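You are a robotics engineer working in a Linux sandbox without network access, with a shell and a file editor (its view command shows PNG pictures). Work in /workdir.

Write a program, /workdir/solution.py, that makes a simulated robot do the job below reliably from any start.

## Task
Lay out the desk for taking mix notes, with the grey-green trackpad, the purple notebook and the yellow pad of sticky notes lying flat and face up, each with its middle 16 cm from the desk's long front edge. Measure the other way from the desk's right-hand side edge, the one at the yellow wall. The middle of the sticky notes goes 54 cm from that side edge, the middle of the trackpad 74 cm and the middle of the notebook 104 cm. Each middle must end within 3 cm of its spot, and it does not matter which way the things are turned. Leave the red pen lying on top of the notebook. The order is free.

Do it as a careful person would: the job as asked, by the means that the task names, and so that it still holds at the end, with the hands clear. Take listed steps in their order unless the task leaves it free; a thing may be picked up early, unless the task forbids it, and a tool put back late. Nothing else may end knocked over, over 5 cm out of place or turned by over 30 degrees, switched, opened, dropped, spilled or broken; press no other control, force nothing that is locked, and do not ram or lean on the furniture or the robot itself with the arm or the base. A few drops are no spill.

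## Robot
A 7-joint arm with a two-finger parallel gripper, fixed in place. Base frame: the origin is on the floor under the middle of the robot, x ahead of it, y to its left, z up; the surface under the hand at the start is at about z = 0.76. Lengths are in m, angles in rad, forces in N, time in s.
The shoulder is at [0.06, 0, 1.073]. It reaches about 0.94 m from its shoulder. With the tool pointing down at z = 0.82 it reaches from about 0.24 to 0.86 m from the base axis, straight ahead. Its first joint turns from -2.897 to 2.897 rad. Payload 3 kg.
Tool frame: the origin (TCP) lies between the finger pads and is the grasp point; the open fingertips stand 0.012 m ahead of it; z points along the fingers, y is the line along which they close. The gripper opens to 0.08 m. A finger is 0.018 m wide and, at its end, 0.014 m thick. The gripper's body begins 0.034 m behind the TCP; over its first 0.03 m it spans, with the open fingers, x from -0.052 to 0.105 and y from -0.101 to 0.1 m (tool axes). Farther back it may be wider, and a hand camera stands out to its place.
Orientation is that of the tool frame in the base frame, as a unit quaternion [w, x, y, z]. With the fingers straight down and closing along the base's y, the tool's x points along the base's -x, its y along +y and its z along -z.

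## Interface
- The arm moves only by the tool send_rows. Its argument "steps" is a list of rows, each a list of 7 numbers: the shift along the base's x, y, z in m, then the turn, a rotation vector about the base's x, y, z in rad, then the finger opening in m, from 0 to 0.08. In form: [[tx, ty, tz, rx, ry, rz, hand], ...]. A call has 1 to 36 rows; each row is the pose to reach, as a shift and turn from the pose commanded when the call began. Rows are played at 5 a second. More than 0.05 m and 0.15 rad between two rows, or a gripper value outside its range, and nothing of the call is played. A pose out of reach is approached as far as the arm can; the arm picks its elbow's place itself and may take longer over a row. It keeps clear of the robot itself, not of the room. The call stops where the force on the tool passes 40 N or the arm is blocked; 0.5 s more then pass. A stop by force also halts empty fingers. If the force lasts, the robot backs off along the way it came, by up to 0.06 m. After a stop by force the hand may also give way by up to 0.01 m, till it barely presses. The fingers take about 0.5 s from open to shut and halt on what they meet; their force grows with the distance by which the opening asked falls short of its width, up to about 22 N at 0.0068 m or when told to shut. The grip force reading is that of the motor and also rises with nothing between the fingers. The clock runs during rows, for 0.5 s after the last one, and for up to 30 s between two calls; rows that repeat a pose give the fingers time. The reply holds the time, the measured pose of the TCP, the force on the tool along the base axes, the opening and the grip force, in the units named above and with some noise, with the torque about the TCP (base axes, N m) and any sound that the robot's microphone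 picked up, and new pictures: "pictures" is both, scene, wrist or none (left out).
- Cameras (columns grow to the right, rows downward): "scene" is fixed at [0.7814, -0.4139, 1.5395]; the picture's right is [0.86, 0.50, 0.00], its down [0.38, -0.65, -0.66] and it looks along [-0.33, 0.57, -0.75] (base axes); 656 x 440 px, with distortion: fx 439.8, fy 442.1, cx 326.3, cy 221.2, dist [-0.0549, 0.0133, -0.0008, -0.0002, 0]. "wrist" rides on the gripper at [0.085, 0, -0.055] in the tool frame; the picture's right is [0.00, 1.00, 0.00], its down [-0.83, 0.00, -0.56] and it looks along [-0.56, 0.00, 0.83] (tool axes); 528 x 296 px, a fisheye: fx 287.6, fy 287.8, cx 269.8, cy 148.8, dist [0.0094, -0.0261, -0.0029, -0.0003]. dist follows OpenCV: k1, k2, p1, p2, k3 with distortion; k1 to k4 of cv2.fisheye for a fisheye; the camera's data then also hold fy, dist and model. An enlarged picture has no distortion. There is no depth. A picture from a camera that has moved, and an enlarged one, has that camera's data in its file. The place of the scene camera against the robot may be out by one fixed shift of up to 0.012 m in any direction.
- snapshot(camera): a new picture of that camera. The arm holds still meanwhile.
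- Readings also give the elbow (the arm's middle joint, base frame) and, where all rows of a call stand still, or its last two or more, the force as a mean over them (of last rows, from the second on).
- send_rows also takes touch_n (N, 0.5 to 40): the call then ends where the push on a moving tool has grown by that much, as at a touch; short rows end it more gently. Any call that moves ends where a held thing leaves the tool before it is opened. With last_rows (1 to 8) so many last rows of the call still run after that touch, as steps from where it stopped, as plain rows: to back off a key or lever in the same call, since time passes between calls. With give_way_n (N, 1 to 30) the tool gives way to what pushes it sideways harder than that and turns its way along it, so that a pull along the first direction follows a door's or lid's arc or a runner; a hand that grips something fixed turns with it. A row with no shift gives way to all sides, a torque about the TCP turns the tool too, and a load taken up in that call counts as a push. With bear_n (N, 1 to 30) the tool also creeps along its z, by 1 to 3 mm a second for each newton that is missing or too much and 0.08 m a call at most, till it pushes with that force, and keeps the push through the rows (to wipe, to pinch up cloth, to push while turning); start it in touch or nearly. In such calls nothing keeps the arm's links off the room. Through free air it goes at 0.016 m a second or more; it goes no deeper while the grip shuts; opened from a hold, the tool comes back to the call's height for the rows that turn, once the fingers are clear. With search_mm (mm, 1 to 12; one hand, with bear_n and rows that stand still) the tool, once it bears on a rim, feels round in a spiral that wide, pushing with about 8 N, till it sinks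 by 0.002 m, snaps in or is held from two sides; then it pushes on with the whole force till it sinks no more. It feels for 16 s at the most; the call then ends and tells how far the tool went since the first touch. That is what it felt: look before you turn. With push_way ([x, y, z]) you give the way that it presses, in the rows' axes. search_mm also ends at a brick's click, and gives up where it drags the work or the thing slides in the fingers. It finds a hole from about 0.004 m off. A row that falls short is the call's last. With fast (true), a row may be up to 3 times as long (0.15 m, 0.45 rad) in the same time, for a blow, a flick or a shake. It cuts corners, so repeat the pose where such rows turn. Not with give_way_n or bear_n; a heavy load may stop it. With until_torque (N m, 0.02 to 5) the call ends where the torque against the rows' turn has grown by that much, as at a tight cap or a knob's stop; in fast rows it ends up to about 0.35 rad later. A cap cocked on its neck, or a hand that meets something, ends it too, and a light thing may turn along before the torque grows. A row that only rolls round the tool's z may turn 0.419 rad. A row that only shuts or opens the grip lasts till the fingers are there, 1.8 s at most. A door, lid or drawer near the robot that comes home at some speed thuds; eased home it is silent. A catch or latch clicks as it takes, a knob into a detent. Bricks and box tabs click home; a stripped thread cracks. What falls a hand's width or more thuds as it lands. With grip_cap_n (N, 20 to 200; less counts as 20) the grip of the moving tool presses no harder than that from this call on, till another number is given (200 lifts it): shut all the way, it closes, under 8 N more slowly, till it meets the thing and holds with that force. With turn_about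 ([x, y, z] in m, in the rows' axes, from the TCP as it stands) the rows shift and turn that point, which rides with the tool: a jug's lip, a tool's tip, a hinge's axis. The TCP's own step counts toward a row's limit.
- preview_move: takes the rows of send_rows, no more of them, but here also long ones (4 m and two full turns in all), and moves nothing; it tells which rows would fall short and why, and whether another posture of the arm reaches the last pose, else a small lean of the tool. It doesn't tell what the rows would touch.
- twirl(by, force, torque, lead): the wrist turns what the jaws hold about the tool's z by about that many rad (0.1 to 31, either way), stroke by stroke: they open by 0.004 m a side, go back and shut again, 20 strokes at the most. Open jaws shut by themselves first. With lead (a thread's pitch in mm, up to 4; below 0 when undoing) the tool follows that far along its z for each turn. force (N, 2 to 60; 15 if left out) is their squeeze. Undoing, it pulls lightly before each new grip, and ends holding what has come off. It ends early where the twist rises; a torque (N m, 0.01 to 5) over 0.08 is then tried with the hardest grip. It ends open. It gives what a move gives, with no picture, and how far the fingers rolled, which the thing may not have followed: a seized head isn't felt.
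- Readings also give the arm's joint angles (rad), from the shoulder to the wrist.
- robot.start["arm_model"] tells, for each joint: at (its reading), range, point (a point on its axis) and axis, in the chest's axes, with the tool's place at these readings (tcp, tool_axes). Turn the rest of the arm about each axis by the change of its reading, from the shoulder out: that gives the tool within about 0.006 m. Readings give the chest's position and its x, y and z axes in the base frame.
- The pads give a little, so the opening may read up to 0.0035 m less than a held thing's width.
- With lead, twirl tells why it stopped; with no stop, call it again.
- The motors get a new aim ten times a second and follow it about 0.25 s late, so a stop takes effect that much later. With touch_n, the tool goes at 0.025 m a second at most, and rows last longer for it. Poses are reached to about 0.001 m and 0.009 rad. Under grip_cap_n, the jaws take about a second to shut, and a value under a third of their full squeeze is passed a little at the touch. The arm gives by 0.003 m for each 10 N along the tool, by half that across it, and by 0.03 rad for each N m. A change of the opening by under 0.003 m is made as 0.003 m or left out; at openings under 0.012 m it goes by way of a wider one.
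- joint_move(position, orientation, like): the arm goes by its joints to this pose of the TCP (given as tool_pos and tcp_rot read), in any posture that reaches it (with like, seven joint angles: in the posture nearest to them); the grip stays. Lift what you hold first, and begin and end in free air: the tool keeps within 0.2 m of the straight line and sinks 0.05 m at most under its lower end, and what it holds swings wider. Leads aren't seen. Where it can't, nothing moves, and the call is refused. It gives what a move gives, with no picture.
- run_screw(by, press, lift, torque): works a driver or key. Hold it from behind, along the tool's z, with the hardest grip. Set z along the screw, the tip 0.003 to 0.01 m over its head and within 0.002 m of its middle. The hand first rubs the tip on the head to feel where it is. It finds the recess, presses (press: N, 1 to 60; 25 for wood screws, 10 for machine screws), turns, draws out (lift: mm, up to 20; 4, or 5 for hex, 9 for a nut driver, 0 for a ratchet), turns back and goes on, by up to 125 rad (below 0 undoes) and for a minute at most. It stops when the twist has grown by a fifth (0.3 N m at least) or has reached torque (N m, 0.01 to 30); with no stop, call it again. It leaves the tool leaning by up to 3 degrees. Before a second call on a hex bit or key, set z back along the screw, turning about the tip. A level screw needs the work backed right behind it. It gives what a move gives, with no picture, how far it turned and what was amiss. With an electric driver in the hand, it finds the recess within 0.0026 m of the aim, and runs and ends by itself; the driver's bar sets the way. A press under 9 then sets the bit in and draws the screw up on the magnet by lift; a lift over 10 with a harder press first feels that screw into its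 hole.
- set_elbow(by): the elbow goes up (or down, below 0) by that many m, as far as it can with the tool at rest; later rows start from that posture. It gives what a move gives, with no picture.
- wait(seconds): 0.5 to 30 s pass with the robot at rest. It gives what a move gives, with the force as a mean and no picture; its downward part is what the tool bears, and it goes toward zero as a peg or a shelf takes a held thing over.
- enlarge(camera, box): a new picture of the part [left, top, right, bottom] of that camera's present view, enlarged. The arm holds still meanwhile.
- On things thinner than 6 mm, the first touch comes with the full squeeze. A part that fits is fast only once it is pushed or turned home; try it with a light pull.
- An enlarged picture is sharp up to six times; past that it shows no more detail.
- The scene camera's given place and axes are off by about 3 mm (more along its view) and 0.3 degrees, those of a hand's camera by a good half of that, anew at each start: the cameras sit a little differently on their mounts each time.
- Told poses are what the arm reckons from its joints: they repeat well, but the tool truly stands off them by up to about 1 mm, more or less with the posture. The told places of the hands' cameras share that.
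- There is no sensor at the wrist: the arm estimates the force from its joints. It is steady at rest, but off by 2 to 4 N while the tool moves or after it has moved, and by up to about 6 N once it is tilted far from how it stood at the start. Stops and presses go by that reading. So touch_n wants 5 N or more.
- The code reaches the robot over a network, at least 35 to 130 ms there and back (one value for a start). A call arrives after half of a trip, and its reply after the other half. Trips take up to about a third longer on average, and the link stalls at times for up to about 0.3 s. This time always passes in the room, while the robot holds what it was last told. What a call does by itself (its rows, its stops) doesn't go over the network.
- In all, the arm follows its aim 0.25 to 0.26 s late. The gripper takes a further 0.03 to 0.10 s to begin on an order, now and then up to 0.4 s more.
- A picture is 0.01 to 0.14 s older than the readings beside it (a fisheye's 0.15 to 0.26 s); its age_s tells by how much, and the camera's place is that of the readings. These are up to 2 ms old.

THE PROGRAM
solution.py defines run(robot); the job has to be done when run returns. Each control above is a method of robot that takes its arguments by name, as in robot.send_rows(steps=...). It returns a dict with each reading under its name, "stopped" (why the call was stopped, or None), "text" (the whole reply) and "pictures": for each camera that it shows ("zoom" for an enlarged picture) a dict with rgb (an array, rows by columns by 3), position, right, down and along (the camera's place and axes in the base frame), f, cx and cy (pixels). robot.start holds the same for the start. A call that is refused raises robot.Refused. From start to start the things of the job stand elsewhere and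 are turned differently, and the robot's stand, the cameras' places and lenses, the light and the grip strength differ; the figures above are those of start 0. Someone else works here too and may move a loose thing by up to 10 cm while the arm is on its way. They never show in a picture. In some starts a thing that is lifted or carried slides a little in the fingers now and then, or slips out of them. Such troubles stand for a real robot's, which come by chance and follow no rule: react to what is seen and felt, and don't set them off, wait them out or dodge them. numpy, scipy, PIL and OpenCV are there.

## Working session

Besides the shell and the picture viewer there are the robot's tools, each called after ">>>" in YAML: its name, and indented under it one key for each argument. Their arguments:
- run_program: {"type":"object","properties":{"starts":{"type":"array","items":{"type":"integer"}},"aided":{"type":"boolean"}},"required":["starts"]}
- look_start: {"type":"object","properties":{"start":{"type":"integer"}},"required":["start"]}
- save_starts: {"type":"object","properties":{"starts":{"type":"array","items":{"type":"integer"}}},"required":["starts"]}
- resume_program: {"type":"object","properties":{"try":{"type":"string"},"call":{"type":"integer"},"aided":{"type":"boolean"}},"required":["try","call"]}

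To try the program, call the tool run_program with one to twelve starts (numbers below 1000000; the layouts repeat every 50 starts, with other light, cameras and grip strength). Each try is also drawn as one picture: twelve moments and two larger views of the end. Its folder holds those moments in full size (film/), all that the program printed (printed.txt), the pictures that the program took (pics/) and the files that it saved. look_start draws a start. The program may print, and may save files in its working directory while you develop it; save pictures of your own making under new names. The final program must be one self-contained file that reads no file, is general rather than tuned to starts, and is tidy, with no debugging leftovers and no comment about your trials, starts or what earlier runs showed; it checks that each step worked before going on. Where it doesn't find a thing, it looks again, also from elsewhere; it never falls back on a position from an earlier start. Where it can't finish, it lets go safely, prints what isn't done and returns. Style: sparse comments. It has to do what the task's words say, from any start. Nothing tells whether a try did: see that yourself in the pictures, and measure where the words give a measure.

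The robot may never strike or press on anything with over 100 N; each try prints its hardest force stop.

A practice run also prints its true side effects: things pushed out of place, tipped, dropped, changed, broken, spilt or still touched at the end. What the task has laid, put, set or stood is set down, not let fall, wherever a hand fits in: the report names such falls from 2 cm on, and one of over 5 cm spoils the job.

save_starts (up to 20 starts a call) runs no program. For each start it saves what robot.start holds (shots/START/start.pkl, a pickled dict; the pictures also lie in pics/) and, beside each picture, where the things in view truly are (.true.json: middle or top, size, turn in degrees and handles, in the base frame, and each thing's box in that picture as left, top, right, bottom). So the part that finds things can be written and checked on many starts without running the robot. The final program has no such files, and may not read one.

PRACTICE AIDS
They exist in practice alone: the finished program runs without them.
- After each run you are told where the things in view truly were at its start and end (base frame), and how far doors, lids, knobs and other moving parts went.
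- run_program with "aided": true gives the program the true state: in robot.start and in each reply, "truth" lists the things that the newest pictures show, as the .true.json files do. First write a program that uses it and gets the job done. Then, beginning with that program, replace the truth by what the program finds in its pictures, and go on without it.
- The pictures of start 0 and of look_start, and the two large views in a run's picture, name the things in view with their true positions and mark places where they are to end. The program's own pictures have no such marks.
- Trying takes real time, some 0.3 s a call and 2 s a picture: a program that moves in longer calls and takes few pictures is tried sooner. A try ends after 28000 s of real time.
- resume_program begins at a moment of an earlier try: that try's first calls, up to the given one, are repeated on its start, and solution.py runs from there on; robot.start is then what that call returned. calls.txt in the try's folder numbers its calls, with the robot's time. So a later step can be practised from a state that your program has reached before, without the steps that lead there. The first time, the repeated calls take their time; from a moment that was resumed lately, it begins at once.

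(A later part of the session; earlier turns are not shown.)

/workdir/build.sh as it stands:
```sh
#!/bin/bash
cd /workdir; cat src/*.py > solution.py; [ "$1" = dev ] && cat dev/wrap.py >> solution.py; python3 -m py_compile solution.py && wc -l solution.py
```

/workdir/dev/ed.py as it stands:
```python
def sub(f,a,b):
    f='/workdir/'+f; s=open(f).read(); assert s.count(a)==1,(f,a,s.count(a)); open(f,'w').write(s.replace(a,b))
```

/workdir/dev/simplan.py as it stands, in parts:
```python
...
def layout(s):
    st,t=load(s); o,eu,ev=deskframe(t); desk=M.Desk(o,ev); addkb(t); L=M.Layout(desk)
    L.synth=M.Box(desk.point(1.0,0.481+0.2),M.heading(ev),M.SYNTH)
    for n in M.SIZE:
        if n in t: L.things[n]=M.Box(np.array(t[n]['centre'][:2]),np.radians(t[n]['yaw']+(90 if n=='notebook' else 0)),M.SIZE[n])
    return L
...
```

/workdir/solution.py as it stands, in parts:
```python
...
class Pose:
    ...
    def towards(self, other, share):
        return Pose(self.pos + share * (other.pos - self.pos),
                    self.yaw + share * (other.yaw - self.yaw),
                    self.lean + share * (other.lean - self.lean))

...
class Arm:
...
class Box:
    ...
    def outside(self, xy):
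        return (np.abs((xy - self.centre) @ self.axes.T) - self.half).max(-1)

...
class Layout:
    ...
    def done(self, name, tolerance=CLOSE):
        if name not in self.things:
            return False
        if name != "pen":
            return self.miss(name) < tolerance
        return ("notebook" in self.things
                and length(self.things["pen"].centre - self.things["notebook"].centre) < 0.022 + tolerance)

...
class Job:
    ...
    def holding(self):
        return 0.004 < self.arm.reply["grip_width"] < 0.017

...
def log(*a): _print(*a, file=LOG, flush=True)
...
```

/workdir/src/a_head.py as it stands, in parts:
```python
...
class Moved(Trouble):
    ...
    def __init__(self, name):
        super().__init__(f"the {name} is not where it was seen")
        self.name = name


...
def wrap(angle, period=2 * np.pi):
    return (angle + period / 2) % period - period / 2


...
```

>>> run_program:
  starts: [21,29,30,31,32,33,34]
  aided: true

```text
start 21: the program ran to its end; ended at 208 s after 132 calls; force stops 0; side effects: none; picture: runs/026_start21/film.png
truly, at the start (base frame, m): trackpad middle [0.645, 0.145, 0.765], turned -89.0 degrees; desk front top [0.52, 0.32, 0.76], turned -90.0 degrees; notebook middle [0.515, 0.606, 0.766], turned -90.0 degrees; pen middle [0.436, 0.307, 0.765], turned -180.0 degrees; sticky notes middle [0.61, -0.18, 0.765], turned -90.0 degrees; main click button middle [0.707, -0.067, 0.776], slid to -0.0 (shut 0.0, open 0.001); menu click button middle [0.71, -0.129, 0.776], slid to -0.0 (shut 0.0, open 0.001); trackball ball middle [0.753, -0.095, 0.795], turned -90.0 degrees; cassette middle [0.44, -0.38, 0.766], turned -83.0 degrees; trackpad click plate middle [0.643,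 0.144, 0.768], slid to -0.0 (shut 0.0, open 0.001); trackball middle [0.748, -0.098, 0.776], turned -88.0 degrees; cassette middle [0.56, -0.39, 0.766], turned -102.0 degrees
truly, at the end (base frame, m): trackpad middle [0.519, 0.08, 0.765], turned -91.0 degrees; desk front top [0.52, 0.32, 0.76], turned -90.0 degrees; notebook middle [0.518, 0.384, 0.766], turned -88.0 degrees; pen middle [0.521, 0.382, 0.777], turned -178.0 degrees; sticky notes middle [0.518, -0.117, 0.765], turned -90.0 degrees; menu click button middle [0.71, -0.129, 0.776], slid to -0.0 (shut 0.0, open 0.001); main click button middle [0.707, -0.067, 0.776], slid to -0.0 (shut 0.0, open 0.001); trackpad click plate middle [0.517, 0.08, 0.768], slid to -0.0 (shut 0.0, open 0.001); trackball ball middle [0.753, -0.095, 0.795], turned -90.0 degrees; trackball middle [0.748, -0.098, 0.776], turned -88.0 degrees; cassette middle [0.44, -0.38, 0.766], turned -83.0 degrees; cassette middle [0.56, -0.39, 0.766], turned -102.0 degrees; backup drive middle [0.7, -0.425, 0.765], turned -82.0 degrees; keypad enter key middle [0.738, 0.163, 0.767], slid to -0.0 (shut 0.0, open 0.001); keypad tab key middle [0.756, 0.163, 0.767], slid to -0.0 (shut 0.0, open 0.001); keypad full-stop key middle [0.738, 0.181, 0.767], slid to -0.0 (shut 0.0, open 0.001)
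truly, parts that move: main click button slides from 0 (shut) to 1 (open) mm: -0 at the start, -0 to -0 on the way, -0 at the end; menu click button slides from 0 (shut) to 1 (open) mm: -0 at the start, -0 to -0 on the way, -0 at the end; trackpad click plate slides from 0 (shut) to 1 (open) mm: -0 at the start, -0 to -0 on the way, -0 at the end; cassette lid turns from 0 (shut) to 100 (open) degrees: 0.3 at the start, 0.3 to 0.3 on the way, 0.3 at the end; tape rewind key slides from 0 (shut) to 3 (open) mm: -0 at the start, -0 to -0 on the way, -0 at the end; tape play key slides from 0 (shut) to 3 (open) mm: -0 at the start, -0 to -0 on the way, -0 at the end; tape eject key turns from 0 (shut) to 12 (open) degrees: -0 at the start, -0 to -0 on the way, -0 at the end; tape stop key slides from 0 (shut) to 3 (open) mm: -0 at the start, -0 to -0 on the way, -0 at the end
Notebook: the notebook is not where it was seen.
The desk is laid out.

start 29: the program ran to its end; ended at 243 s after 139 calls; force stops 0; side effects: none; picture: runs/026_start29/film.png
truly, at the start (base frame, m): trackpad middle [0.788, 0.165, 0.765], turned -90.0 degrees; desk front top [0.52, 0.42, 0.76], turned -90.0 degrees; notebook middle [0.563, 0.706, 0.766], turned -90.0 degrees; pen middle [0.497, 0.276, 0.765], turned -37.0 degrees; sticky notes middle [0.61, -0.08, 0.765], turned -90.0 degrees; menu click button middle [0.71, -0.029, 0.776], slid to -0.0 (shut 0.0, open 0.001); main click button middle [0.707, 0.033, 0.776], slid to -0.0 (shut 0.0, open 0.001); trackball ball middle [0.753, 0.005, 0.795], turned -90.0 degrees; cassette middle [0.44, -0.28, 0.766], turned -83.0 degrees; cassette middle [0.56, -0.29, 0.766], turned -102.0 degrees; trackball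 middle [0.748, 0.002, 0.776], turned -88.0 degrees; trackpad click plate middle [0.786, 0.165, 0.768], slid to -0.0 (shut 0.0, open 0.001); backup drive middle [0.7, -0.325, 0.765], turned -82.0 degrees; tape rewind key middle [0.408, -0.428, 0.81], slid to -0.0 (shut 0.0, open 0.003); keypad enter key middle [0.738, 0.263, 0.767], slid to -0.0 (shut 0.0, open 0.001); keypad tab key middle [0.756, 0.263, 0.767], slid to -0.0 (shut 0.0, open 0.001)
truly, at the end (base frame, m): trackpad middle [0.521, 0.174, 0.765], turned -111.0 degrees; desk front top [0.52, 0.42, 0.76], turned -90.0 degrees; notebook middle [0.52, 0.475, 0.766], turned -90.0 degrees; pen middle [0.519, 0.471, 0.778], turned 0.0 degrees; sticky notes middle [0.519, -0.024, 0.765], turned -90.0 degrees; menu click button middle [0.71, -0.029, 0.776], slid to -0.0 (shut 0.0, open 0.001); main click button middle [0.707, 0.033, 0.776], slid to -0.0 (shut 0.0, open 0.001); trackpad click plate middle [0.519, 0.174, 0.768], slid to -0.0 (shut 0.0, open 0.001); trackball ball middle [0.753, 0.005, 0.795], turned -90.0 degrees; trackball middle [0.748, 0.002, 0.776], turned -88.0 degrees; cassette middle [0.56, -0.29, 0.766], turned -102.0 degrees; cassette middle [0.44, -0.28, 0.766], turned -83.0 degrees; backup drive middle [0.7, -0.325, 0.765], turned -82.0 degrees; treble b key middle [0.893, 0.115, 0.817], turned to -0.0 degrees (shut 0.0, open 3.0); highest c key middle [0.902, 0.094, 0.817], turned to -0.0 degrees (shut 0.0, open 3.0); treble a key middle [0.892, 0.139, 0.817], turned to -0.0 degrees (shut 0.0, open 3.0)
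truly, parts that move: menu click button slides from 0 (shut) to 1 (open) mm: -0 at the start, -0 to -0 on the way, -0 at the end; main click button slides from 0 (shut) to 1 (open) mm: -0 at the start, -0 to -0 on the way, -0 at the end; trackpad click plate slides from 0 (shut) to 1 (open) mm: -0 at the start, -0 to -0 on the way, -0 at the end; tape rewind key slides from 0 (shut) to 3 (open) mm: -0 at the start, -0 to -0 on the way, -0 at the end; keypad enter key slides from 0 (shut) to 1 (open) mm: -0 at the start, -0 to -0 on the way, -0 at the end; keypad tab key slides from 0 (shut) to 1 (open) mm: -0 at the start, -0 to -0 on the way, -0 at the end; cassette lid turns from 0 (shut) to 100 (open) degrees: 0.3 at the start, 0.3 to 0.3 on the way, 0.3 at the end; tape play key slides from 0 (shut) to 3 (open) mm: -0 at the start, -0 to -0 on the way, -0 at the end
The desk is laid out.

start 30: the program ran to its end; ended at 235 s after 147 calls; force stops 0; side effects: none; picture: runs/026_start30/film.png
truly, at the start (base frame, m): trackpad middle [0.738, 0.115, 0.765], turned -90.0 degrees; desk front top [0.47, 0.37, 0.76], turned -90.0 degrees; notebook middle [0.547, 0.571, 0.766], turned -90.0 degrees; pen middle [0.448, 0.417, 0.765], turned 40.0 degrees; sticky notes middle [0.56, -0.13, 0.765], turned -90.0 degrees
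truly, at the end (base frame, m): trackpad middle [0.47, 0.123, 0.765], turned -111.0 degrees; desk front top [0.47, 0.37, 0.76], turned -90.0 degrees; notebook middle [0.469, 0.422, 0.766], turned -90.0 degrees; pen middle [0.467, 0.421, 0.778], turned 0.0 degrees; sticky notes middle [0.466, -0.077, 0.765], turned -90.0 degrees; menu click button middle [0.66, -0.079, 0.776], slid to -0.0 (shut 0.0, open 0.001); main click button middle [0.657, -0.017, 0.776], slid to -0.0 (shut 0.0, open 0.001); trackpad click plate middle [0.468, 0.124, 0.768], slid to -0.0 (shut 0.0, open 0.001); trackball ball middle [0.703, -0.045, 0.795], turned -90.0 degrees; trackball middle [0.698, -0.048, 0.776], turned -88.0 degrees; cassette middle [0.39, -0.33, 0.766], turned -83.0 degrees; cassette middle [0.51, -0.34, 0.766], turned -102.0 degrees; backup drive middle [0.65, -0.375, 0.765], turned -82.0 degrees; treble b key middle [0.843, 0.065, 0.817], turned to -0.0 degrees (shut 0.0, open 3.0); highest c key middle [0.852, 0.044, 0.817], turned to -0.0 degrees (shut 0.0, open 3.0); treble a key middle [0.842, 0.089, 0.817], turned to -0.0 degrees (shut 0.0, open 3.0)
truly, parts that move: cassette lid turns from 0 (shut) to 100 (open) degrees: 0.3 at the start, 0.3 to 0.3 on the way, 0.3 at the end; tape rewind key slides from 0 (shut) to 3 (open) mm: -0 at the start, -0 to -0 on the way, -0 at the end; treble d key turns from 0 (shut) to 3 (open) degrees: -0 at the start, -0 to -0 on the way, -0 at the end; treble e key turns from 0 (shut) to 3 (open) degrees: -0 at the start, -0 to -0 on the way, -0 at the end; treble c key turns from 0 (shut) to 3 (open) degrees: -0 at the start, -0 to -0 on the way, -0 at the end; treble f key turns from 0 (shut) to 3 (open) degrees: -0 at the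 start, -0 to -0 on the way, -0 at the end; alto b key turns from 0 (shut) to 3 (open) degrees: -0 at the start, -0 to -0 on the way, -0 at the end; treble g key turns from 0 (shut) to 3 (open) degrees: -0 at the start, -0 to -0 on the way, -0 at the end
The desk is laid out.

start 31: the program ran to its end; ended at 213 s after 131 calls; force stops 0; side effects: none; picture: runs/026_start31/film.png
truly, at the start (base frame, m): trackpad middle [0.738, 0.065, 0.765], turned -90.0 degrees; desk front top [0.47, 0.32, 0.76], turned -90.0 degrees; notebook middle [0.507, 0.494, 0.766], turned -90.0 degrees; pen middle [0.374, 0.352, 0.765], turned 29.0 degrees; sticky notes middle [0.56, -0.18, 0.765], turned -90.0 degrees; main click button middle [0.657, -0.067, 0.776], slid to -0.0 (shut 0.0, open 0.001); menu click button middle [0.66, -0.129, 0.776], slid to -0.0 (shut 0.0, open 0.001); trackball ball middle [0.703, -0.095, 0.795], turned -90.0 degrees; trackball middle [0.698, -0.098, 0.776], turned -88.0 degrees; trackpad click plate middle [0.736, 0.065, 0.768], slid to -0.0 (shut 0.0, open 0.001); keypad enter key middle [0.688, 0.163, 0.767], slid to -0.0 (shut 0.0, open 0.001); keypad full-stop key middle [0.688, 0.181, 0.767], slid to -0.0 (shut 0.0, open 0.001); keypad tab key middle [0.706, 0.163, 0.767], slid to -0.0 (shut 0.0, open 0.001); keypad three key middle [0.706, 0.181, 0.767], slid to -0.0 (shut 0.0, open 0.001); keypad equals key middle [0.725, 0.163, 0.768], slid to -0.0 (shut 0.0, open 0.001); keypad zero key middle [0.688, 0.208, 0.767], slid to -0.0 (shut 0.0, open 0.001)
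truly, at the end (base frame, m): trackpad middle [0.475, 0.07, 0.765], turned -110.0 degrees; desk front top [0.47, 0.32, 0.76], turned -90.0 degrees; notebook middle [0.469, 0.366, 0.766], turned -90.0 degrees; pen middle [0.468, 0.365, 0.778], turned 0.0 degrees; sticky notes middle [0.468, -0.131, 0.765], turned -90.0 degrees; menu click button middle [0.66, -0.129, 0.776], slid to -0.0 (shut 0.0, open 0.001); main click button middle [0.657, -0.067, 0.776], slid to -0.0 (shut 0.0, open 0.001); trackpad click plate middle [0.473, 0.071, 0.768], slid to -0.0 (shut 0.0, open 0.001); trackball ball middle [0.703, -0.095, 0.795], turned -90.0 degrees; trackball middle [0.698, -0.098, 0.776], turned -88.0 degrees; cassette middle [0.51, -0.39, 0.766], turned -102.0 degrees; cassette middle [0.39, -0.38, 0.766], turned -83.0 degrees; backup drive middle [0.65, -0.425, 0.765], turned -82.0 degrees; treble b key middle [0.843, 0.015, 0.817], turned to -0.0 degrees (shut 0.0, open 3.0); highest c key middle [0.852, -0.006, 0.817], turned to -0.0 degrees (shut 0.0, open 3.0); treble a key middle [0.842, 0.039, 0.817], turned to -0.0 degrees (shut 0.0, open 3.0)
truly, parts that move: main click button slides from 0 (shut) to 1 (open) mm: -0 at the start, -0 to -0 on the way, -0 at the end; menu click button slides from 0 (shut) to 1 (open) mm: -0 at the start, -0 to -0 on the way, -0 at the end; trackpad click plate slides from 0 (shut) to 1 (open) mm: -0 at the start, -0 to -0 on the way, -0 at the end; keypad enter key slides from 0 (shut) to 1 (open) mm: -0 at the start, -0 to -0 on the way, -0 at the end; keypad full-stop key slides from 0 (shut) to 1 (open) mm: -0 at the start, -0 to -0 on the way, -0 at the end; keypad tab key slides from 0 (shut) to 1 (open) mm: -0 at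 the start, -0 to -0 on the way, -0 at the end; keypad three key slides from 0 (shut) to 1 (open) mm: -0 at the start, -0 to -0 on the way, -0 at the end; keypad equals key slides from 0 (shut) to 1 (open) mm: -0 at the start, -0 to -0 on the way, -0 at the end
The desk is laid out.

start 32: the program ran to its end; ended at 252 s after 151 calls; force stops 0; side effects: none; picture: runs/026_start32/film.png
truly, at the start (base frame, m): trackpad middle [0.682, 0.162, 0.765], turned -89.0 degrees; desk front top [0.57, 0.32, 0.76], turned -90.0 degrees; notebook middle [0.486, 0.59, 0.766], turned -90.0 degrees; pen middle [0.462, 0.416, 0.765], turned 1.0 degrees; sticky notes middle [0.61, -0.197, 0.765], turned -144.0 degrees; trackpad click plate middle [0.68, 0.161, 0.768], slid to -0.0 (shut 0.0, open 0.001)
truly, at the end (base frame, m): trackpad middle [0.57, 0.073, 0.765], turned -91.0 degrees; desk front top [0.57, 0.32, 0.76], turned -90.0 degrees; notebook middle [0.565, 0.377, 0.766], turned -91.0 degrees; pen middle [0.564, 0.374, 0.778], turned -1.0 degrees; sticky notes middle [0.571, -0.122, 0.765], turned -144.0 degrees; menu click button middle [0.76, -0.129, 0.776], slid to -0.0 (shut 0.0, open 0.001); main click button middle [0.757, -0.067, 0.776], slid to -0.0 (shut 0.0, open 0.001); trackpad click plate middle [0.568, 0.073, 0.768], slid to -0.0 (shut 0.0, open 0.001); trackball ball middle [0.803, -0.095, 0.795], turned -90.0 degrees; trackball middle [0.798, -0.098, 0.776], turned -88.0 degrees; cassette middle [0.61, -0.39, 0.766], turned -102.0 degrees; cassette middle [0.49, -0.38, 0.766], turned -83.0 degrees; backup drive middle [0.75, -0.425, 0.765], turned -82.0 degrees; keypad enter key middle [0.788, 0.163, 0.767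], slid to -0.0 (shut 0.0, open 0.001); keypad tab key middle [0.806, 0.163, 0.767], slid to -0.0 (shut 0.0, open 0.001); treble b key middle [0.943, 0.015, 0.817], turned to -0.0 degrees (shut 0.0, open 3.0)
truly, parts that move: trackpad click plate slides from 0 (shut) to 1 (open) mm: -0 at the start, -0 to -0 on the way, -0 at the end; cassette lid turns from 0 (shut) to 100 (open) degrees: 0.3 at the start, 0.3 to 0.3 on the way, 0.3 at the end; tape rewind key slides from 0 (shut) to 3 (open) mm: -0 at the start, -0 to -0 on the way, -0 at the end; menu click button slides from 0 (shut) to 1 (open) mm: -0 at the start, -0 to -0 on the way, -0 at the end; keypad enter key slides from 0 (shut) to 1 (open) mm: -0 at the start, -0 to -0 on the way, -0 at the end; keypad tab key slides from 0 (shut) to 1 (open) mm: -0 at the start, -0 to -0 on the way, -0 at the end; keypad full-stop key slides from 0 (shut) to 1 (open) mm: -0 at the start, -0 to -0 on the way, -0 at the end; keypad equals key slides from 0 (shut) to 1 (open) mm: -0 at the start, -0 to -0 on the way, -0 at the end
Notebook: the notebook is not where it was seen.
The desk is laid out.

start 33: the program ran to its end; ended at 242 s after 145 calls; force stops 0; side effects: none; picture: runs/026_start33/film.png
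truly, at the start (base frame, m): trackpad middle [0.838, 0.165, 0.765], turned -90.0 degrees; desk front top [0.57, 0.42, 0.76], turned -90.0 degrees; notebook middle [0.582, 0.598, 0.766], turned -90.0 degrees; pen middle [0.636, 0.177, 0.765], turned 116.0 degrees; sticky notes middle [0.641, -0.074, 0.765], turned -117.0 degrees; main click button middle [0.757, 0.033, 0.776], slid to -0.0 (shut 0.0, open 0.001); menu click button middle [0.76, -0.029, 0.776], slid to -0.0 (shut 0.0, open 0.001); trackball ball middle [0.803, 0.005, 0.795], turned -90.0 degrees; keypad enter key middle [0.788, 0.262, 0.767], slid to -0.0 (shut 0.0, open 0.001); keypad full-stop key middle [0.788, 0.281, 0.767], slid to -0.0 (shut 0.0, open 0.001); trackball middle [0.798, 0.002, 0.776], turned -88.0 degrees; keypad tab key middle [0.806, 0.263, 0.767], slid to -0.0 (shut 0.0, open 0.001); keypad zero key middle [0.788, 0.308, 0.767], slid to -0.0 (shut 0.0, open 0.001); trackpad click plate middle [0.836, 0.165, 0.768], slid to -0.0 (shut 0.0, open 0.001); keypad three key middle [0.806, 0.281, 0.767], slid to -0.0 (shut 0.0, open 0.001)
truly, at the end (base frame, m): trackpad middle [0.571, 0.167, 0.765], turned -110.0 degrees; desk front top [0.57, 0.42, 0.76], turned -90.0 degrees; notebook middle [0.57, 0.47, 0.766], turned -98.0 degrees; pen middle [0.572, 0.467, 0.778], turned 172.0 degrees; sticky notes middle [0.571, -0.027, 0.765], turned -117.0 degrees; menu click button middle [0.76, -0.029, 0.776], slid to -0.0 (shut 0.0, open 0.001); main click button middle [0.757, 0.032, 0.776], slid to -0.0 (shut 0.0, open 0.001); trackpad click plate middle [0.569, 0.168, 0.768], slid to -0.0 (shut 0.0, open 0.001); trackball ball middle [0.803, 0.005, 0.795], turned -90.0 degrees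; trackball middle [0.798, 0.002, 0.776], turned -88.0 degrees; cassette middle [0.61, -0.29, 0.766], turned -102.0 degrees; cassette middle [0.49, -0.28, 0.766], turned -83.0 degrees; backup drive middle [0.75, -0.325, 0.765], turned -82.0 degrees; treble b key middle [0.943, 0.115, 0.817], turned to -0.0 degrees (shut 0.0, open 3.0); highest c key middle [0.952, 0.094, 0.817], turned to -0.0 degrees (shut 0.0, open 3.0); treble a key middle [0.942, 0.139, 0.817], turned to -0.0 degrees (shut 0.0, open 3.0)
truly, parts that move: main click button slides from 0 (shut) to 1 (open) mm: -0 at the start, -0 to -0 on the way, -0 at the end; menu click button slides from 0 (shut) to 1 (open) mm: -0 at the start, -0 to -0 on the way, -0 at the end; keypad enter key slides from 0 (shut) to 1 (open) mm: -0 at the start, -0 to -0 on the way, -0 at the end; keypad full-stop key slides from 0 (shut) to 1 (open) mm: -0 at the start, -0 to -0 on the way, -0 at the end; keypad tab key slides from 0 (shut) to 1 (open) mm: -0 at the start, -0 to -0 on the way, -0 at the end; keypad zero key slides from 0 (shut) to 1 (open) mm: -0 at the start, -0 to -0 on the way, -0 at the end; trackpad click plate slides from 0 (shut) to 1 (open) mm: -0 at the start, -0 to -0 on the way, -0 at the end; keypad three key slides from 0 (shut) to 1 (open) mm: -0 at the start, -0 to -0 on the way, -0 at the end
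Notebook: the notebook is not where it was seen.
The desk is laid out.

start 34: the program ran to its end; ended at 261 s after 145 calls; force stops 0; side effects: none; picture: runs/026_start34/film.png
truly, at the start (base frame, m): trackpad middle [0.738, 0.115, 0.765], turned -90.0 degrees; desk front top [0.47, 0.37, 0.76], turned -90.0 degrees; notebook middle [0.537, 0.716, 0.766], turned -90.0 degrees; pen middle [0.415, 0.245, 0.765], turned -55.0 degrees; sticky notes middle [0.56, -0.13, 0.765], turned -90.0 degrees
truly, at the end (base frame, m): trackpad middle [0.474, 0.122, 0.765], turned -112.0 degrees; desk front top [0.47, 0.37, 0.76], turned -90.0 degrees; notebook middle [0.473, 0.424, 0.766], turned -90.0 degrees; pen middle [0.47, 0.42, 0.778], turned 0.0 degrees; sticky notes middle [0.47, -0.078, 0.765], turned -90.0 degrees; menu click button middle [0.66, -0.079, 0.776], slid to -0.0 (shut 0.0, open 0.001); main click button middle [0.657, -0.017, 0.776], slid to -0.0 (shut 0.0, open 0.001); trackpad click plate middle [0.472, 0.123, 0.768], slid to -0.0 (shut 0.0, open 0.001); trackball ball middle [0.703, -0.045, 0.795], turned -90.0 degrees; trackball middle [0.698, -0.048, 0.776], turned -88.0 degrees; cassette middle [0.51, -0.34, 0.766], turned -102.0 degrees; cassette middle [0.39, -0.33, 0.766], turned -83.0 degrees; backup drive middle [0.65, -0.375, 0.765], turned -82.0 degrees; treble b key middle [0.843, 0.065, 0.817], turned to -0.0 degrees (shut 0.0, open 3.0); highest c key middle [0.852, 0.044, 0.817], turned to -0.0 degrees (shut 0.0, open 3.0); treble a key middle [0.842, 0.089, 0.817], turned to -0.0 degrees (shut 0.0, open 3.0)
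truly, parts that move: cassette lid turns from 0 (shut) to 100 (open) degrees: 0.3 at the start, 0.3 to 0.3 on the way, 0.3 at the end; tape rewind key slides from 0 (shut) to 3 (open) mm: -0 at the start, -0 to -0 on the way, -0 at the end; copy button slides from 0 (shut) to 2 (open) mm: -0 at the start, -0 to -0 on the way, -0 at the end; treble d key turns from 0 (shut) to 3 (open) degrees: -0 at the start, -0 to -0 on the way, -0 at the end; treble e key turns from 0 (shut) to 3 (open) degrees: -0 at the start, -0 to -0 on the way, -0 at the end; treble c key turns from 0 (shut) to 3 (open) degrees: -0 at the start, -0 to -0 on the way, -0 at the end; treble f key turns from 0 (shut) to 3 (open) degrees: -0 at the start, -0 to -0 on the way, -0 at the end; alto b key turns from 0 (shut) to 3 (open) degrees: -0 at the start, -0 to -0 on the way, -0 at the end
Trackpad: the sticky notes is not where it was seen.
The desk is laid out.
```

```bash
cd /workdir && python3 dev/brief.py
```

```text
== 026_start21 dr:no dr:no ca:pe dr:no dr:st pu:tr pu:tr pu:tr {'no': 1.0, 'tr': 1.13, 'st': 1.11, 'pe': 1.23, 'ke': 0.82, 'ba': 1.05} kb [('1.019 0.42 ', '1')] [('1.015 0.422', '1')]
      desk [ 0.353 -0.66 ] [ 1.    -0.005] err [array([ 9., -4.]), array([ 9., -2.])] synth 0.482 views 6
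      MOVED? notebook v9 z0.034 true shift 0.06678171268424009
      Notebook: the notebook is not where it was seen.
      spot notebook v10 [1.284 0.102] -87 s1.04 err [-9.  2.] -0
      The desk is laid out.
== 026_start29 dr:no ca:pe dr:st pr:tr pu:tr pu:tr pu:tr pu:tr {'no': 0.68, 'tr': 1.04, 'st': 1.19, 'pe': 1.25, 'ke': 0.78, 'ba': 1.11} kb [('1.027 0.423', '0')] [('1.053 0.425', '-2')]
      desk [ 0.363 -0.565] [1.    0.003] err [array([6., 1.]), array([ 6., -1.])] synth 0.482 views 7
      The desk is laid out.
== 026_start30 dr:no ca:pe dr:no dr:st pr:tr pu:tr pu:tr pu:tr pu:tr {'no': 1.16, 'tr': 1.09, 'st': 1.2, 'pe': 1.2, 'ke': 0.83, 'ba': 1.11} kb [('1.03  0.423', '1')] [('1.054 0.425', '-1')]
      The desk is laid out.
== 026_start31 ca:pe dr:no dr:st pr:tr pu:tr pu:tr pu:tr pu:tr {'no': 1.16, 'tr': 0.93, 'st': 1.14, 'pe': 1.17, 'ke': 0.64, 'ba': 1.11} kb [('1.036 0.423', '2')] [('1.061 0.423', '-2')]
      The desk is laid out.
== 026_start32 pu:no dr:no ca:pe dr:no dr:no dr:st pu:tr pu:tr pu:tr {'no': 1.14, 'tr': 1.04, 'st': 1.03, 'pe': 1.2, 'ke': 0.82, 'ba': 1.06} kb [('1.027 0.419', '1')] [('1.027 0.422', '1')]
      MOVED? notebook v26 z0.034 true shift 0.003733441715562264
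      Notebook: the notebook is not where it was seen.
      The desk is laid out.
== 026_start33 dr:no dr:no ca:pe dr:st pr:tr pu:tr pu:tr pu:tr pu:tr {'no': 1.05, 'tr': 1.08, 'st': 1.16, 'pe': 1.25, 'ke': 0.88, 'ba': 1.03} kb [('1.03 0.42', '1')] [('1.056 0.424', '-1')]
      MOVED? notebook v8 z0.034 true shift 0.06727017814570292
      Notebook: the notebook is not where it was seen.
      The desk is laid out.
== 026_start34 dr:no ca:pe dr:st pr:tr pu:tr pu:tr pu:tr pu:tr pu:tr {'no': 0.58, 'tr': 0.99, 'st': 1.2, 'pe': 1.27, 'ke': 0.85, 'ba': 1.11} kb [('1.028 0.419', '1')] [('1.054 0.419', '-1')]
      MOVED? sticky notes v39 z0.081 true shift 0.0019253508226670952
      Trackpad: the sticky notes is not where it was seen.
      The desk is laid out.
```

```bash
cd /workdir/dev && python3 - <<'E'
from ed import sub
sub('src/a_head.py','f"the {name} is not where it was seen"','f"someone may have moved the {name}"')
E
cat > inject.py <<'E'

# ---- drop the pen once on the way
_go = Arm.go; INJ = {'job': None, 'left': 1}
_carry = Job.carry
def carry(self, name, move): INJ['job'] = self; return _carry(self, name, move)
Job.carry = carry
def go(self, *targets, **o):
    job = INJ['job']
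    if job and INJ['left'] and self.grip == 0 and o.get('step') == 0.02 and len(targets) >= 2 and job.holding():
        INJ['left'] -= 1; nb = job.layout.things['notebook']
        want = (0.012, -0.012, 0.0, 0.03)[int(abs(nb.centre[1]) * 1e6) % 4] if WANT is None else WANT.get(round(job.layout.things['pen'].centre[1], 1), 0.01)
        last = self.pose; done = []
        for t in targets:
            for s in np.linspace(0, 1, 200):
                p = last.towards(t, s)
                if nb.outside(p.pos[:2]) < want: break
            else:
                done.append(t); last = t; continue
            break
        _go(self, *done, p, **o); _go(self, self.pose, grip=0.03, hold=3); _go(self, self.pose, grip=0.0, hold=3)
        log('INJECTED drop at', nb.outside(p.pos[:2]), 'pen vs notebook', np.degrees(wrap(job.layout.things['pen'].angle - nb.angle, np.pi)))
        return False
    return _go(self, *targets, **o)
Arm.go = go
WANT = None
E
cd ..; ./build.sh dev; cat dev/inject.py >> solution.py
```

```text
1112 solution.py
```

>>> run_program:
  starts: [77,78,79,81]
  aided: true

```text
start 77: the program ran to its end; ended at 178 s after 113 calls; force stops 0; side effects: none; picture: runs/027_start77/film.png
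truly, at the start (base frame, m): trackpad middle [0.597, 0.161, 0.765], turned -90.0 degrees; desk front top [0.47, 0.37, 0.76], turned -90.0 degrees; notebook middle [0.545, 0.467, 0.766], turned -90.0 degrees; pen middle [0.484, 0.133, 0.765], turned 95.0 degrees; sticky notes middle [0.477, -0.154, 0.765], turned -132.0 degrees; trackpad click plate middle [0.595, 0.161, 0.768], slid to -0.0 (shut 0.0, open 0.001); second control key middle [0.686, 0.353, 0.767], slid to -0.0 (shut 0.0, open 0.001); menu key middle [0.686, 0.378, 0.767], slid to -0.0 (shut 0.0, open 0.001); left arrow key middle [0.687, 0.326, 0.767], slid to -0.0 (shut 0.0, open 0.001); second alt key middle [0.686, 0.401, 0.767], slid to -0.0 (shut 0.0, open 0.001); down arrow key middle [0.687, 0.308, 0.767], slid to -0.0 (shut 0.0, open 0.001); right arrow key middle [0.687, 0.29, 0.767], slid to -0.0 (shut 0.0, open 0.001); keypad zero key middle [0.688, 0.258, 0.767], slid to -0.0 (shut 0.0, open 0.001)
truly, at the end (base frame, m): trackpad middle [0.47, 0.124, 0.765], turned -90.0 degrees; desk front top [0.47, 0.37, 0.76], turned -90.0 degrees; notebook middle [0.467, 0.424, 0.766], turned -90.0 degrees; pen middle [0.479, 0.355, 0.777], turned 95.0 degrees; sticky notes middle [0.471, -0.073, 0.765], turned -132.0 degrees; menu click button middle [0.66, -0.079, 0.776], slid to -0.0 (shut 0.0, open 0.001); main click button middle [0.657, -0.017, 0.776], slid to -0.0 (shut 0.0, open 0.001); trackpad click plate middle [0.468, 0.124, 0.768], slid to -0.0 (shut 0.0, open 0.001); trackball ball middle [0.703, -0.045, 0.795], turned -90.0 degrees; trackball middle [0.698, -0.048, 0.776], turned -88.0 degrees; cassette middle [0.51, -0.34, 0.766], turned -102.0 degrees; cassette middle [0.39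, -0.33, 0.766], turned -83.0 degrees; backup drive middle [0.65, -0.375, 0.765], turned -82.0 degrees; keypad enter key middle [0.688, 0.212, 0.767], slid to -0.0 (shut 0.0, open 0.001); treble b key middle [0.843, 0.065, 0.817], turned to -0.0 degrees (shut 0.0, open 3.0); keypad tab key middle [0.706, 0.213, 0.767], slid to -0.0 (shut 0.0, open 0.001)
truly, parts that move: trackpad click plate slides from 0 (shut) to 1 (open) mm: -0 at the start, -0 to -0 on the way, -0 at the end; second control key slides from 0 (shut) to 1 (open) mm: -0 at the start, -0 to -0 on the way, -0 at the end; menu key slides from 0 (shut) to 1 (open) mm: -0 at the start, -0 to -0 on the way, -0 at the end; left arrow key slides from 0 (shut) to 1 (open) mm: -0 at the start, -0 to -0 on the way, -0 at the end; second alt key slides from 0 (shut) to 1 (open) mm: -0 at the start, -0 to -0 on the way, -0 at the end; down arrow key slides from 0 (shut) to 1 (open) mm: -0 at the start, -0 to -0 on the way, -0 at the end; right arrow key slides from 0 (shut) to 1 (open) mm: -0 at the start, -0 to -0 on the way, -0 at the end; keypad zero key slides from 0 (shut) to 1 (open) mm: -0 at the start, -0 to -0 on the way, -0 at the end
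Notebook: someone may have moved the notebook.
Pen: it did not arrive in the fingers.
Not in place: pen.

start 78: the program ran to its end; ended at 247 s after 151 calls; force stops 0; side effects: none; picture: runs/027_start78/film.png
truly, at the start (base frame, m): trackpad middle [0.738, 0.165, 0.765], turned -90.0 degrees; desk front top [0.47, 0.42, 0.76], turned -90.0 degrees; notebook middle [0.533, 0.617, 0.766], turned -90.0 degrees; pen middle [0.369, 0.333, 0.765], turned -37.0 degrees; sticky notes middle [0.541, -0.098, 0.765], turned -162.0 degrees; main click button middle [0.657, 0.033, 0.776], slid to -0.0 (shut 0.0, open 0.001); menu click button middle [0.66, -0.029, 0.776], slid to -0.0 (shut 0.0, open 0.001); trackball ball middle [0.703, 0.005, 0.795], turned -90.0 degrees; trackball middle [0.698, 0.002, 0.776], turned -88.0 degrees; trackpad click plate middle [0.736, 0.165, 0.768], slid to -0.0 (shut 0.0, open 0.001); keypad enter key middle [0.688, 0.262, 0.767], slid to -0.0 (shut 0.0, open 0.001); keypad tab key middle [0.706, 0.263, 0.767], slid to -0.0 (shut 0.0, open 0.001); cassette middle [0.51, -0.29, 0.766], turned -102.0 degrees; keypad full-stop key middle [0.688, 0.281, 0.767], slid to -0.0 (shut 0.0, open 0.001); cassette middle [0.39, -0.28, 0.766], turned -83.0 degrees; keypad equals key middle [0.725, 0.263, 0.768], slid to -0.0 (shut 0.0, open 0.001)
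truly, at the end (base frame, m): trackpad middle [0.471, 0.166, 0.765], turned -112.0 degrees; desk front top [0.47, 0.42, 0.76], turned -90.0 degrees; notebook middle [0.467, 0.478, 0.766], turned -90.0 degrees; pen middle [0.466, 0.473, 0.777], turned 0.0 degrees; sticky notes middle [0.468, -0.03, 0.765], turned -162.0 degrees; menu click button middle [0.66, -0.029, 0.776], slid to -0.0 (shut 0.0, open 0.001); main click button middle [0.657, 0.033, 0.776], slid to -0.0 (shut 0.0, open 0.001); trackpad click plate middle [0.469, 0.167, 0.768], slid to -0.0 (shut 0.0, open 0.001); trackball ball middle [0.703, 0.005, 0.795], turned -90.0 degrees; trackball middle [0.698, 0.002, 0.776], turned -88.0 degrees; cassette middle [0.51, -0.29, 0.766], turned -102.0 degrees; cassette middle [0.39, -0.28, 0.766], turned -83.0 degrees; backup drive middle [0.65, -0.325, 0.765], turned -82.0 degrees; treble b key middle [0.843, 0.115, 0.817], turned to -0.0 degrees (shut 0.0, open 3.0); highest c key middle [0.852, 0.094, 0.817], turned to -0.0 degrees (shut 0.0, open 3.0); treble a key middle [0.842, 0.139, 0.817], turned to -0.0 degrees (shut 0.0, open 3.0)
truly, parts that move: main click button slides from 0 (shut) to 1 (open) mm: -0 at the start, -0 to -0 on the way, -0 at the end; menu click button slides from 0 (shut) to 1 (open) mm: -0 at the start, -0 to -0 on the way, -0 at the end; trackpad click plate slides from 0 (shut) to 1 (open) mm: -0 at the start, -0 to -0 on the way, -0 at the end; keypad enter key slides from 0 (shut) to 1 (open) mm: -0 at the start, -0 to -0 on the way, -0 at the end; keypad tab key slides from 0 (shut) to 1 (open) mm: -0 at the start, -0 to -0 on the way, -0 at the end; keypad full-stop key slides from 0 (shut) to 1 (open) mm: -0 at the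 start, -0 to -0 on the way, -0 at the end; keypad equals key slides from 0 (shut) to 1 (open) mm: -0 at the start, -0 to -0 on the way, -0 at the end; tape rewind key slides from 0 (shut) to 3 (open) mm: -0 at the start, -0 to -0 on the way, -0 at the end
Pen: it did not arrive in the fingers.
The desk is laid out.

start 79: the program ran to its end; ended at 277 s after 166 calls; force stops 0; side effects: none; picture: runs/027_start79/film.png
truly, at the start (base frame, m): trackpad middle [0.788, 0.165, 0.765], turned -90.0 degrees; desk front top [0.52, 0.42, 0.76], turned -90.0 degrees; notebook middle [0.563, 0.706, 0.766], turned -90.0 degrees; pen middle [0.497, 0.276, 0.765], turned -37.0 degrees; sticky notes middle [0.61, -0.08, 0.765], turned -90.0 degrees; cassette middle [0.44, -0.28, 0.766], turned -83.0 degrees; menu click button middle [0.71, -0.029, 0.776], slid to -0.0 (shut 0.0, open 0.001); cassette middle [0.56, -0.29, 0.766], turned -102.0 degrees; main click button middle [0.707, 0.033, 0.776], slid to -0.0 (shut 0.0, open 0.001); trackball ball middle [0.753, 0.005, 0.795], turned -90.0 degrees; trackball middle [0.748, 0.002, 0.776], turned -88.0 degrees; backup drive middle [0.7, -0.325, 0.765], turned -82.0 degrees; tape rewind key middle [0.408, -0.428, 0.81], slid to -0.0 (shut 0.0, open 0.003); cassette lid middle [0.502, -0.472, 0.815], turned to 0.3 degrees (shut 0.0, open 100.0); tape play key middle [0.408, -0.472, 0.81], slid to -0.0 (shut 0.0, open 0.003); trackpad click plate middle [0.786, 0.165, 0.768], slid to -0.0 (shut 0.0, open 0.001)
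truly, at the end (base frame, m): trackpad middle [0.518, 0.172, 0.765], turned -109.0 degrees; desk front top [0.52, 0.42, 0.76], turned -90.0 degrees; notebook middle [0.518, 0.478, 0.766], turned -90.0 degrees; pen middle [0.516, 0.476, 0.778], turned 0.0 degrees; sticky notes middle [0.519, -0.022, 0.765], turned -90.0 degrees; menu click button middle [0.71, -0.029, 0.776], slid to -0.0 (shut 0.0, open 0.001); main click button middle [0.707, 0.033, 0.776], slid to -0.0 (shut 0.0, open 0.001); trackpad click plate middle [0.516, 0.172, 0.768], slid to -0.0 (shut 0.0, open 0.001); trackball ball middle [0.753, 0.005, 0.795], turned -90.0 degrees; trackball middle [0.748, 0.002, 0.776], turned -88.0 degrees; cassette middle [0.44, -0.28, 0.766], turned -83.0 degrees; cassette middle [0.56, -0.29, 0.766], turned -102.0 degrees; backup drive middle [0.7, -0.325, 0.765], turned -82.0 degrees; treble b key middle [0.893, 0.115, 0.817], turned to -0.0 degrees (shut 0.0, open 3.0); highest c key middle [0.902, 0.094, 0.817], turned to -0.0 degrees (shut 0.0, open 3.0); keypad enter key middle [0.733, 0.288, 0.767], slid to -0.0 (shut 0.0, open 0.001)
truly, parts that move: menu click button slides from 0 (shut) to 1 (open) mm: -0 at the start, -0 to -0 on the way, -0 at the end; main click button slides from 0 (shut) to 1 (open) mm: -0 at the start, -0 to -0 on the way, -0 at the end; tape rewind key slides from 0 (shut) to 3 (open) mm: -0 at the start, -0 to -0 on the way, -0 at the end; cassette lid turns from 0 (shut) to 100 (open) degrees: 0.3 at the start, 0.3 to 0.3 on the way, 0.3 at the end; tape play key slides from 0 (shut) to 3 (open) mm: -0 at the start, -0 to -0 on the way, -0 at the end; trackpad click plate slides from 0 (shut) to 1 (open) mm: -0 at the start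, -0 to -0 on the way, -0 at the end; tape eject key turns from 0 (shut) to 12 (open) degrees: -0 at the start, -0 to -0 on the way, -0 at the end; tape stop key slides from 0 (shut) to 3 (open) mm: -0 at the start, -0 to -0 on the way, -0 at the end
Pen: it did not arrive in the fingers.
Pen: someone may have moved the pen.
The desk is laid out.

start 81: the program ran to its end; ended at 268 s after 174 calls; force stops 0; side effects: none; picture: runs/027_start81/film.png
truly, at the start (base frame, m): trackpad middle [0.738, 0.065, 0.765], turned -90.0 degrees; desk front top [0.47, 0.32, 0.76], turned -90.0 degrees; notebook middle [0.507, 0.494, 0.766], turned -90.0 degrees; pen middle [0.374, 0.352, 0.765], turned 29.0 degrees; sticky notes middle [0.56, -0.18, 0.765], turned -90.0 degrees; right arrow key middle [0.687, 0.24, 0.767], slid to -0.0 (shut 0.0, open 0.001); down arrow key middle [0.687, 0.258, 0.767], slid to -0.0 (shut 0.0, open 0.001); left arrow key middle [0.687, 0.276, 0.767], slid to -0.0 (shut 0.0, open 0.001); keypad zero key middle [0.688, 0.208, 0.767], slid to -0.0 (shut 0.0, open 0.001); second control key middle [0.686, 0.303, 0.767], slid to -0.0 (shut 0.0, open 0.001); keypad full-stop key middle [0.688, 0.181, 0.767], slid to -0.0 (shut 0.0, open 0.001); menu key middle [0.686, 0.328, 0.767], slid to -0.0 (shut 0.0, open 0.001); keypad enter key middle [0.688, 0.162, 0.767], slid to -0.0 (shut 0.0, open 0.001); up arrow key middle [0.705, 0.258, 0.767], slid to -0.0 (shut 0.0, open 0.001); second alt key middle [0.686, 0.351, 0.767], slid to -0.0 (shut 0.0, open 0.001); keypad one key middle [0.706, 0.217, 0.767], slid to -0.0 (shut 0.0, open 0.001)
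truly, at the end (base frame, m): trackpad middle [0.469, 0.076, 0.765], turned -112.0 degrees; desk front top [0.47, 0.32, 0.76], turned -90.0 degrees; notebook middle [0.469, 0.378, 0.766], turned -90.0 degrees; pen middle [0.468, 0.374, 0.779], turned 0.0 degrees; sticky notes middle [0.467, -0.121, 0.765], turned -90.0 degrees; menu click button middle [0.66, -0.129, 0.776], slid to -0.0 (shut 0.0, open 0.001); main click button middle [0.657, -0.067, 0.776], slid to -0.0 (shut 0.0, open 0.001); trackpad click plate middle [0.468, 0.077, 0.768], slid to -0.0 (shut 0.0, open 0.001); trackball ball middle [0.703, -0.095, 0.795], turned -90.0 degrees; trackball middle [0.698, -0.098, 0.776], turned -88.0 degrees; cassette middle [0.39, -0.38, 0.766], turned -83.0 degrees; cassette middle [0.51, -0.39, 0.766], turned -102.0 degrees; backup drive middle [0.65, -0.425, 0.765], turned -82.0 degrees; treble b key middle [0.843, 0.015, 0.817], turned to -0.0 degrees (shut 0.0, open 3.0); highest c key middle [0.852, -0.006, 0.817], turned to -0.0 degrees (shut 0.0, open 3.0); keypad enter key middle [0.683, 0.19, 0.767], slid to -0.0 (shut 0.0, open 0.001)
truly, parts that move: right arrow key slides from 0 (shut) to 1 (open) mm: -0 at the start, -0 to -0 on the way, -0 at the end; down arrow key slides from 0 (shut) to 1 (open) mm: -0 at the start, -0 to -0 on the way, -0 at the end; left arrow key slides from 0 (shut) to 1 (open) mm: -0 at the start, -0 to -0 on the way, -0 at the end; keypad zero key slides from 0 (shut) to 1 (open) mm: -0 at the start, -0 to -0 on the way, -0 at the end; second control key slides from 0 (shut) to 1 (open) mm: -0 at the start, -0 to -0 on the way, -0 at the end; keypad full-stop key slides from 0 (shut) to 1 (open) mm: -0 at the start,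 -0 to -0 on the way, -0 at the end; menu key slides from 0 (shut) to 1 (open) mm: -0 at the start, -0 to -0 on the way, -0 at the end; keypad enter key slides from 0 (shut) to 1 (open) mm: -0 at the start, -0 to -0 on the way, -0 at the end
Pen: someone may have moved the pen.
Pen: it did not arrive in the fingers.
The desk is laid out.
```

```bash
cd /workdir && python3 dev/brief.py
```

```text
== 027_start77 dr:no dr:no ca:pe dr:st pu:tr pu:tr pu:tr {'no': 1.08, 'tr': 1.06, 'st': 1.22, 'pe': 1.14, 'ke': 0.88, 'ba': 1.11} kb [('1.028 0.421', '1')] [('1.028 0.421', '1')]
      spot notebook v4 [1.075 0.234] 90 s1.22 err [-9. -2.] -0
      MOVED? notebook v8 z0.034 true shift 0.08970094378198337
      Notebook: someone may have moved the notebook.
      INJECTED drop at -0.012607487026530972 pen vs notebook -84.36310903933924
      Pen: it did not arrive in the fingers.
      Not in place: pen.
== 027_start78 dr:no ca:pe ca:pe dr:st pr:tr pu:tr pu:tr pu:tr pu:tr {'no': 1.12, 'tr': 1.06, 'st': 1.21, 'pe': 1.22, 'ke': 0.82, 'ba': 1.13} kb [('1.035 0.424', '1')] [('1.057 0.424', '-1')]
      INJECTED drop at 0.011846968716859488 pen vs notebook -37.17988219124884
      Pen: it did not arrive in the fingers.
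      The desk is laid out.
== 027_start79 dr:no ca:pe ca:pe ca:pe dr:st pr:tr pu:tr pu:tr pu:tr pu:tr {'no': 0.71, 'tr': 1.12, 'st': 1.07, 'pe': 1.24, 'ke': 0.76, 'ba': 1.06} kb [('1.027 0.422', '1')] [('1.048 0.424', '-1')]
      desk [ 0.359 -0.565] [ 1.    -0.001] err [array([ 4., -1.]), array([ 4., -0.])] synth 0.482 views 7
      INJECTED drop at -0.012939148910259338 pen vs notebook -37.28424085443711
      Pen: it did not arrive in the fingers.
      MOVED? pen v21 z0.039 true shift 0.08669532569437972
      Pen: someone may have moved the pen.
      The desk is laid out.
== 027_start81 ca:pe dr:no ca:pe dr:no ca:pe dr:st pr:tr pu:tr pu:tr pu:tr pu:tr {'no': 1.16, 'tr': 0.94, 'st': 1.17, 'pe': 0.67, 'ke': 0.69, 'ba': 1.12} kb [('1.025 0.422', '1')] [('1.047 0.425', '-1')]
      desk [ 0.307 -0.664] [ 1.    -0.002] err [array([ 6., -2.]), array([ 6., -1.])] synth 0.482 views 5
      MOVED? pen v8 z0.026 true shift 0.06447681441578527
      Pen: someone may have moved the pen.
      INJECTED drop at -0.012432508429527811 pen vs notebook 32.345027903431905
      Pen: it did not arrive in the fingers.
      The desk is laid out.
```

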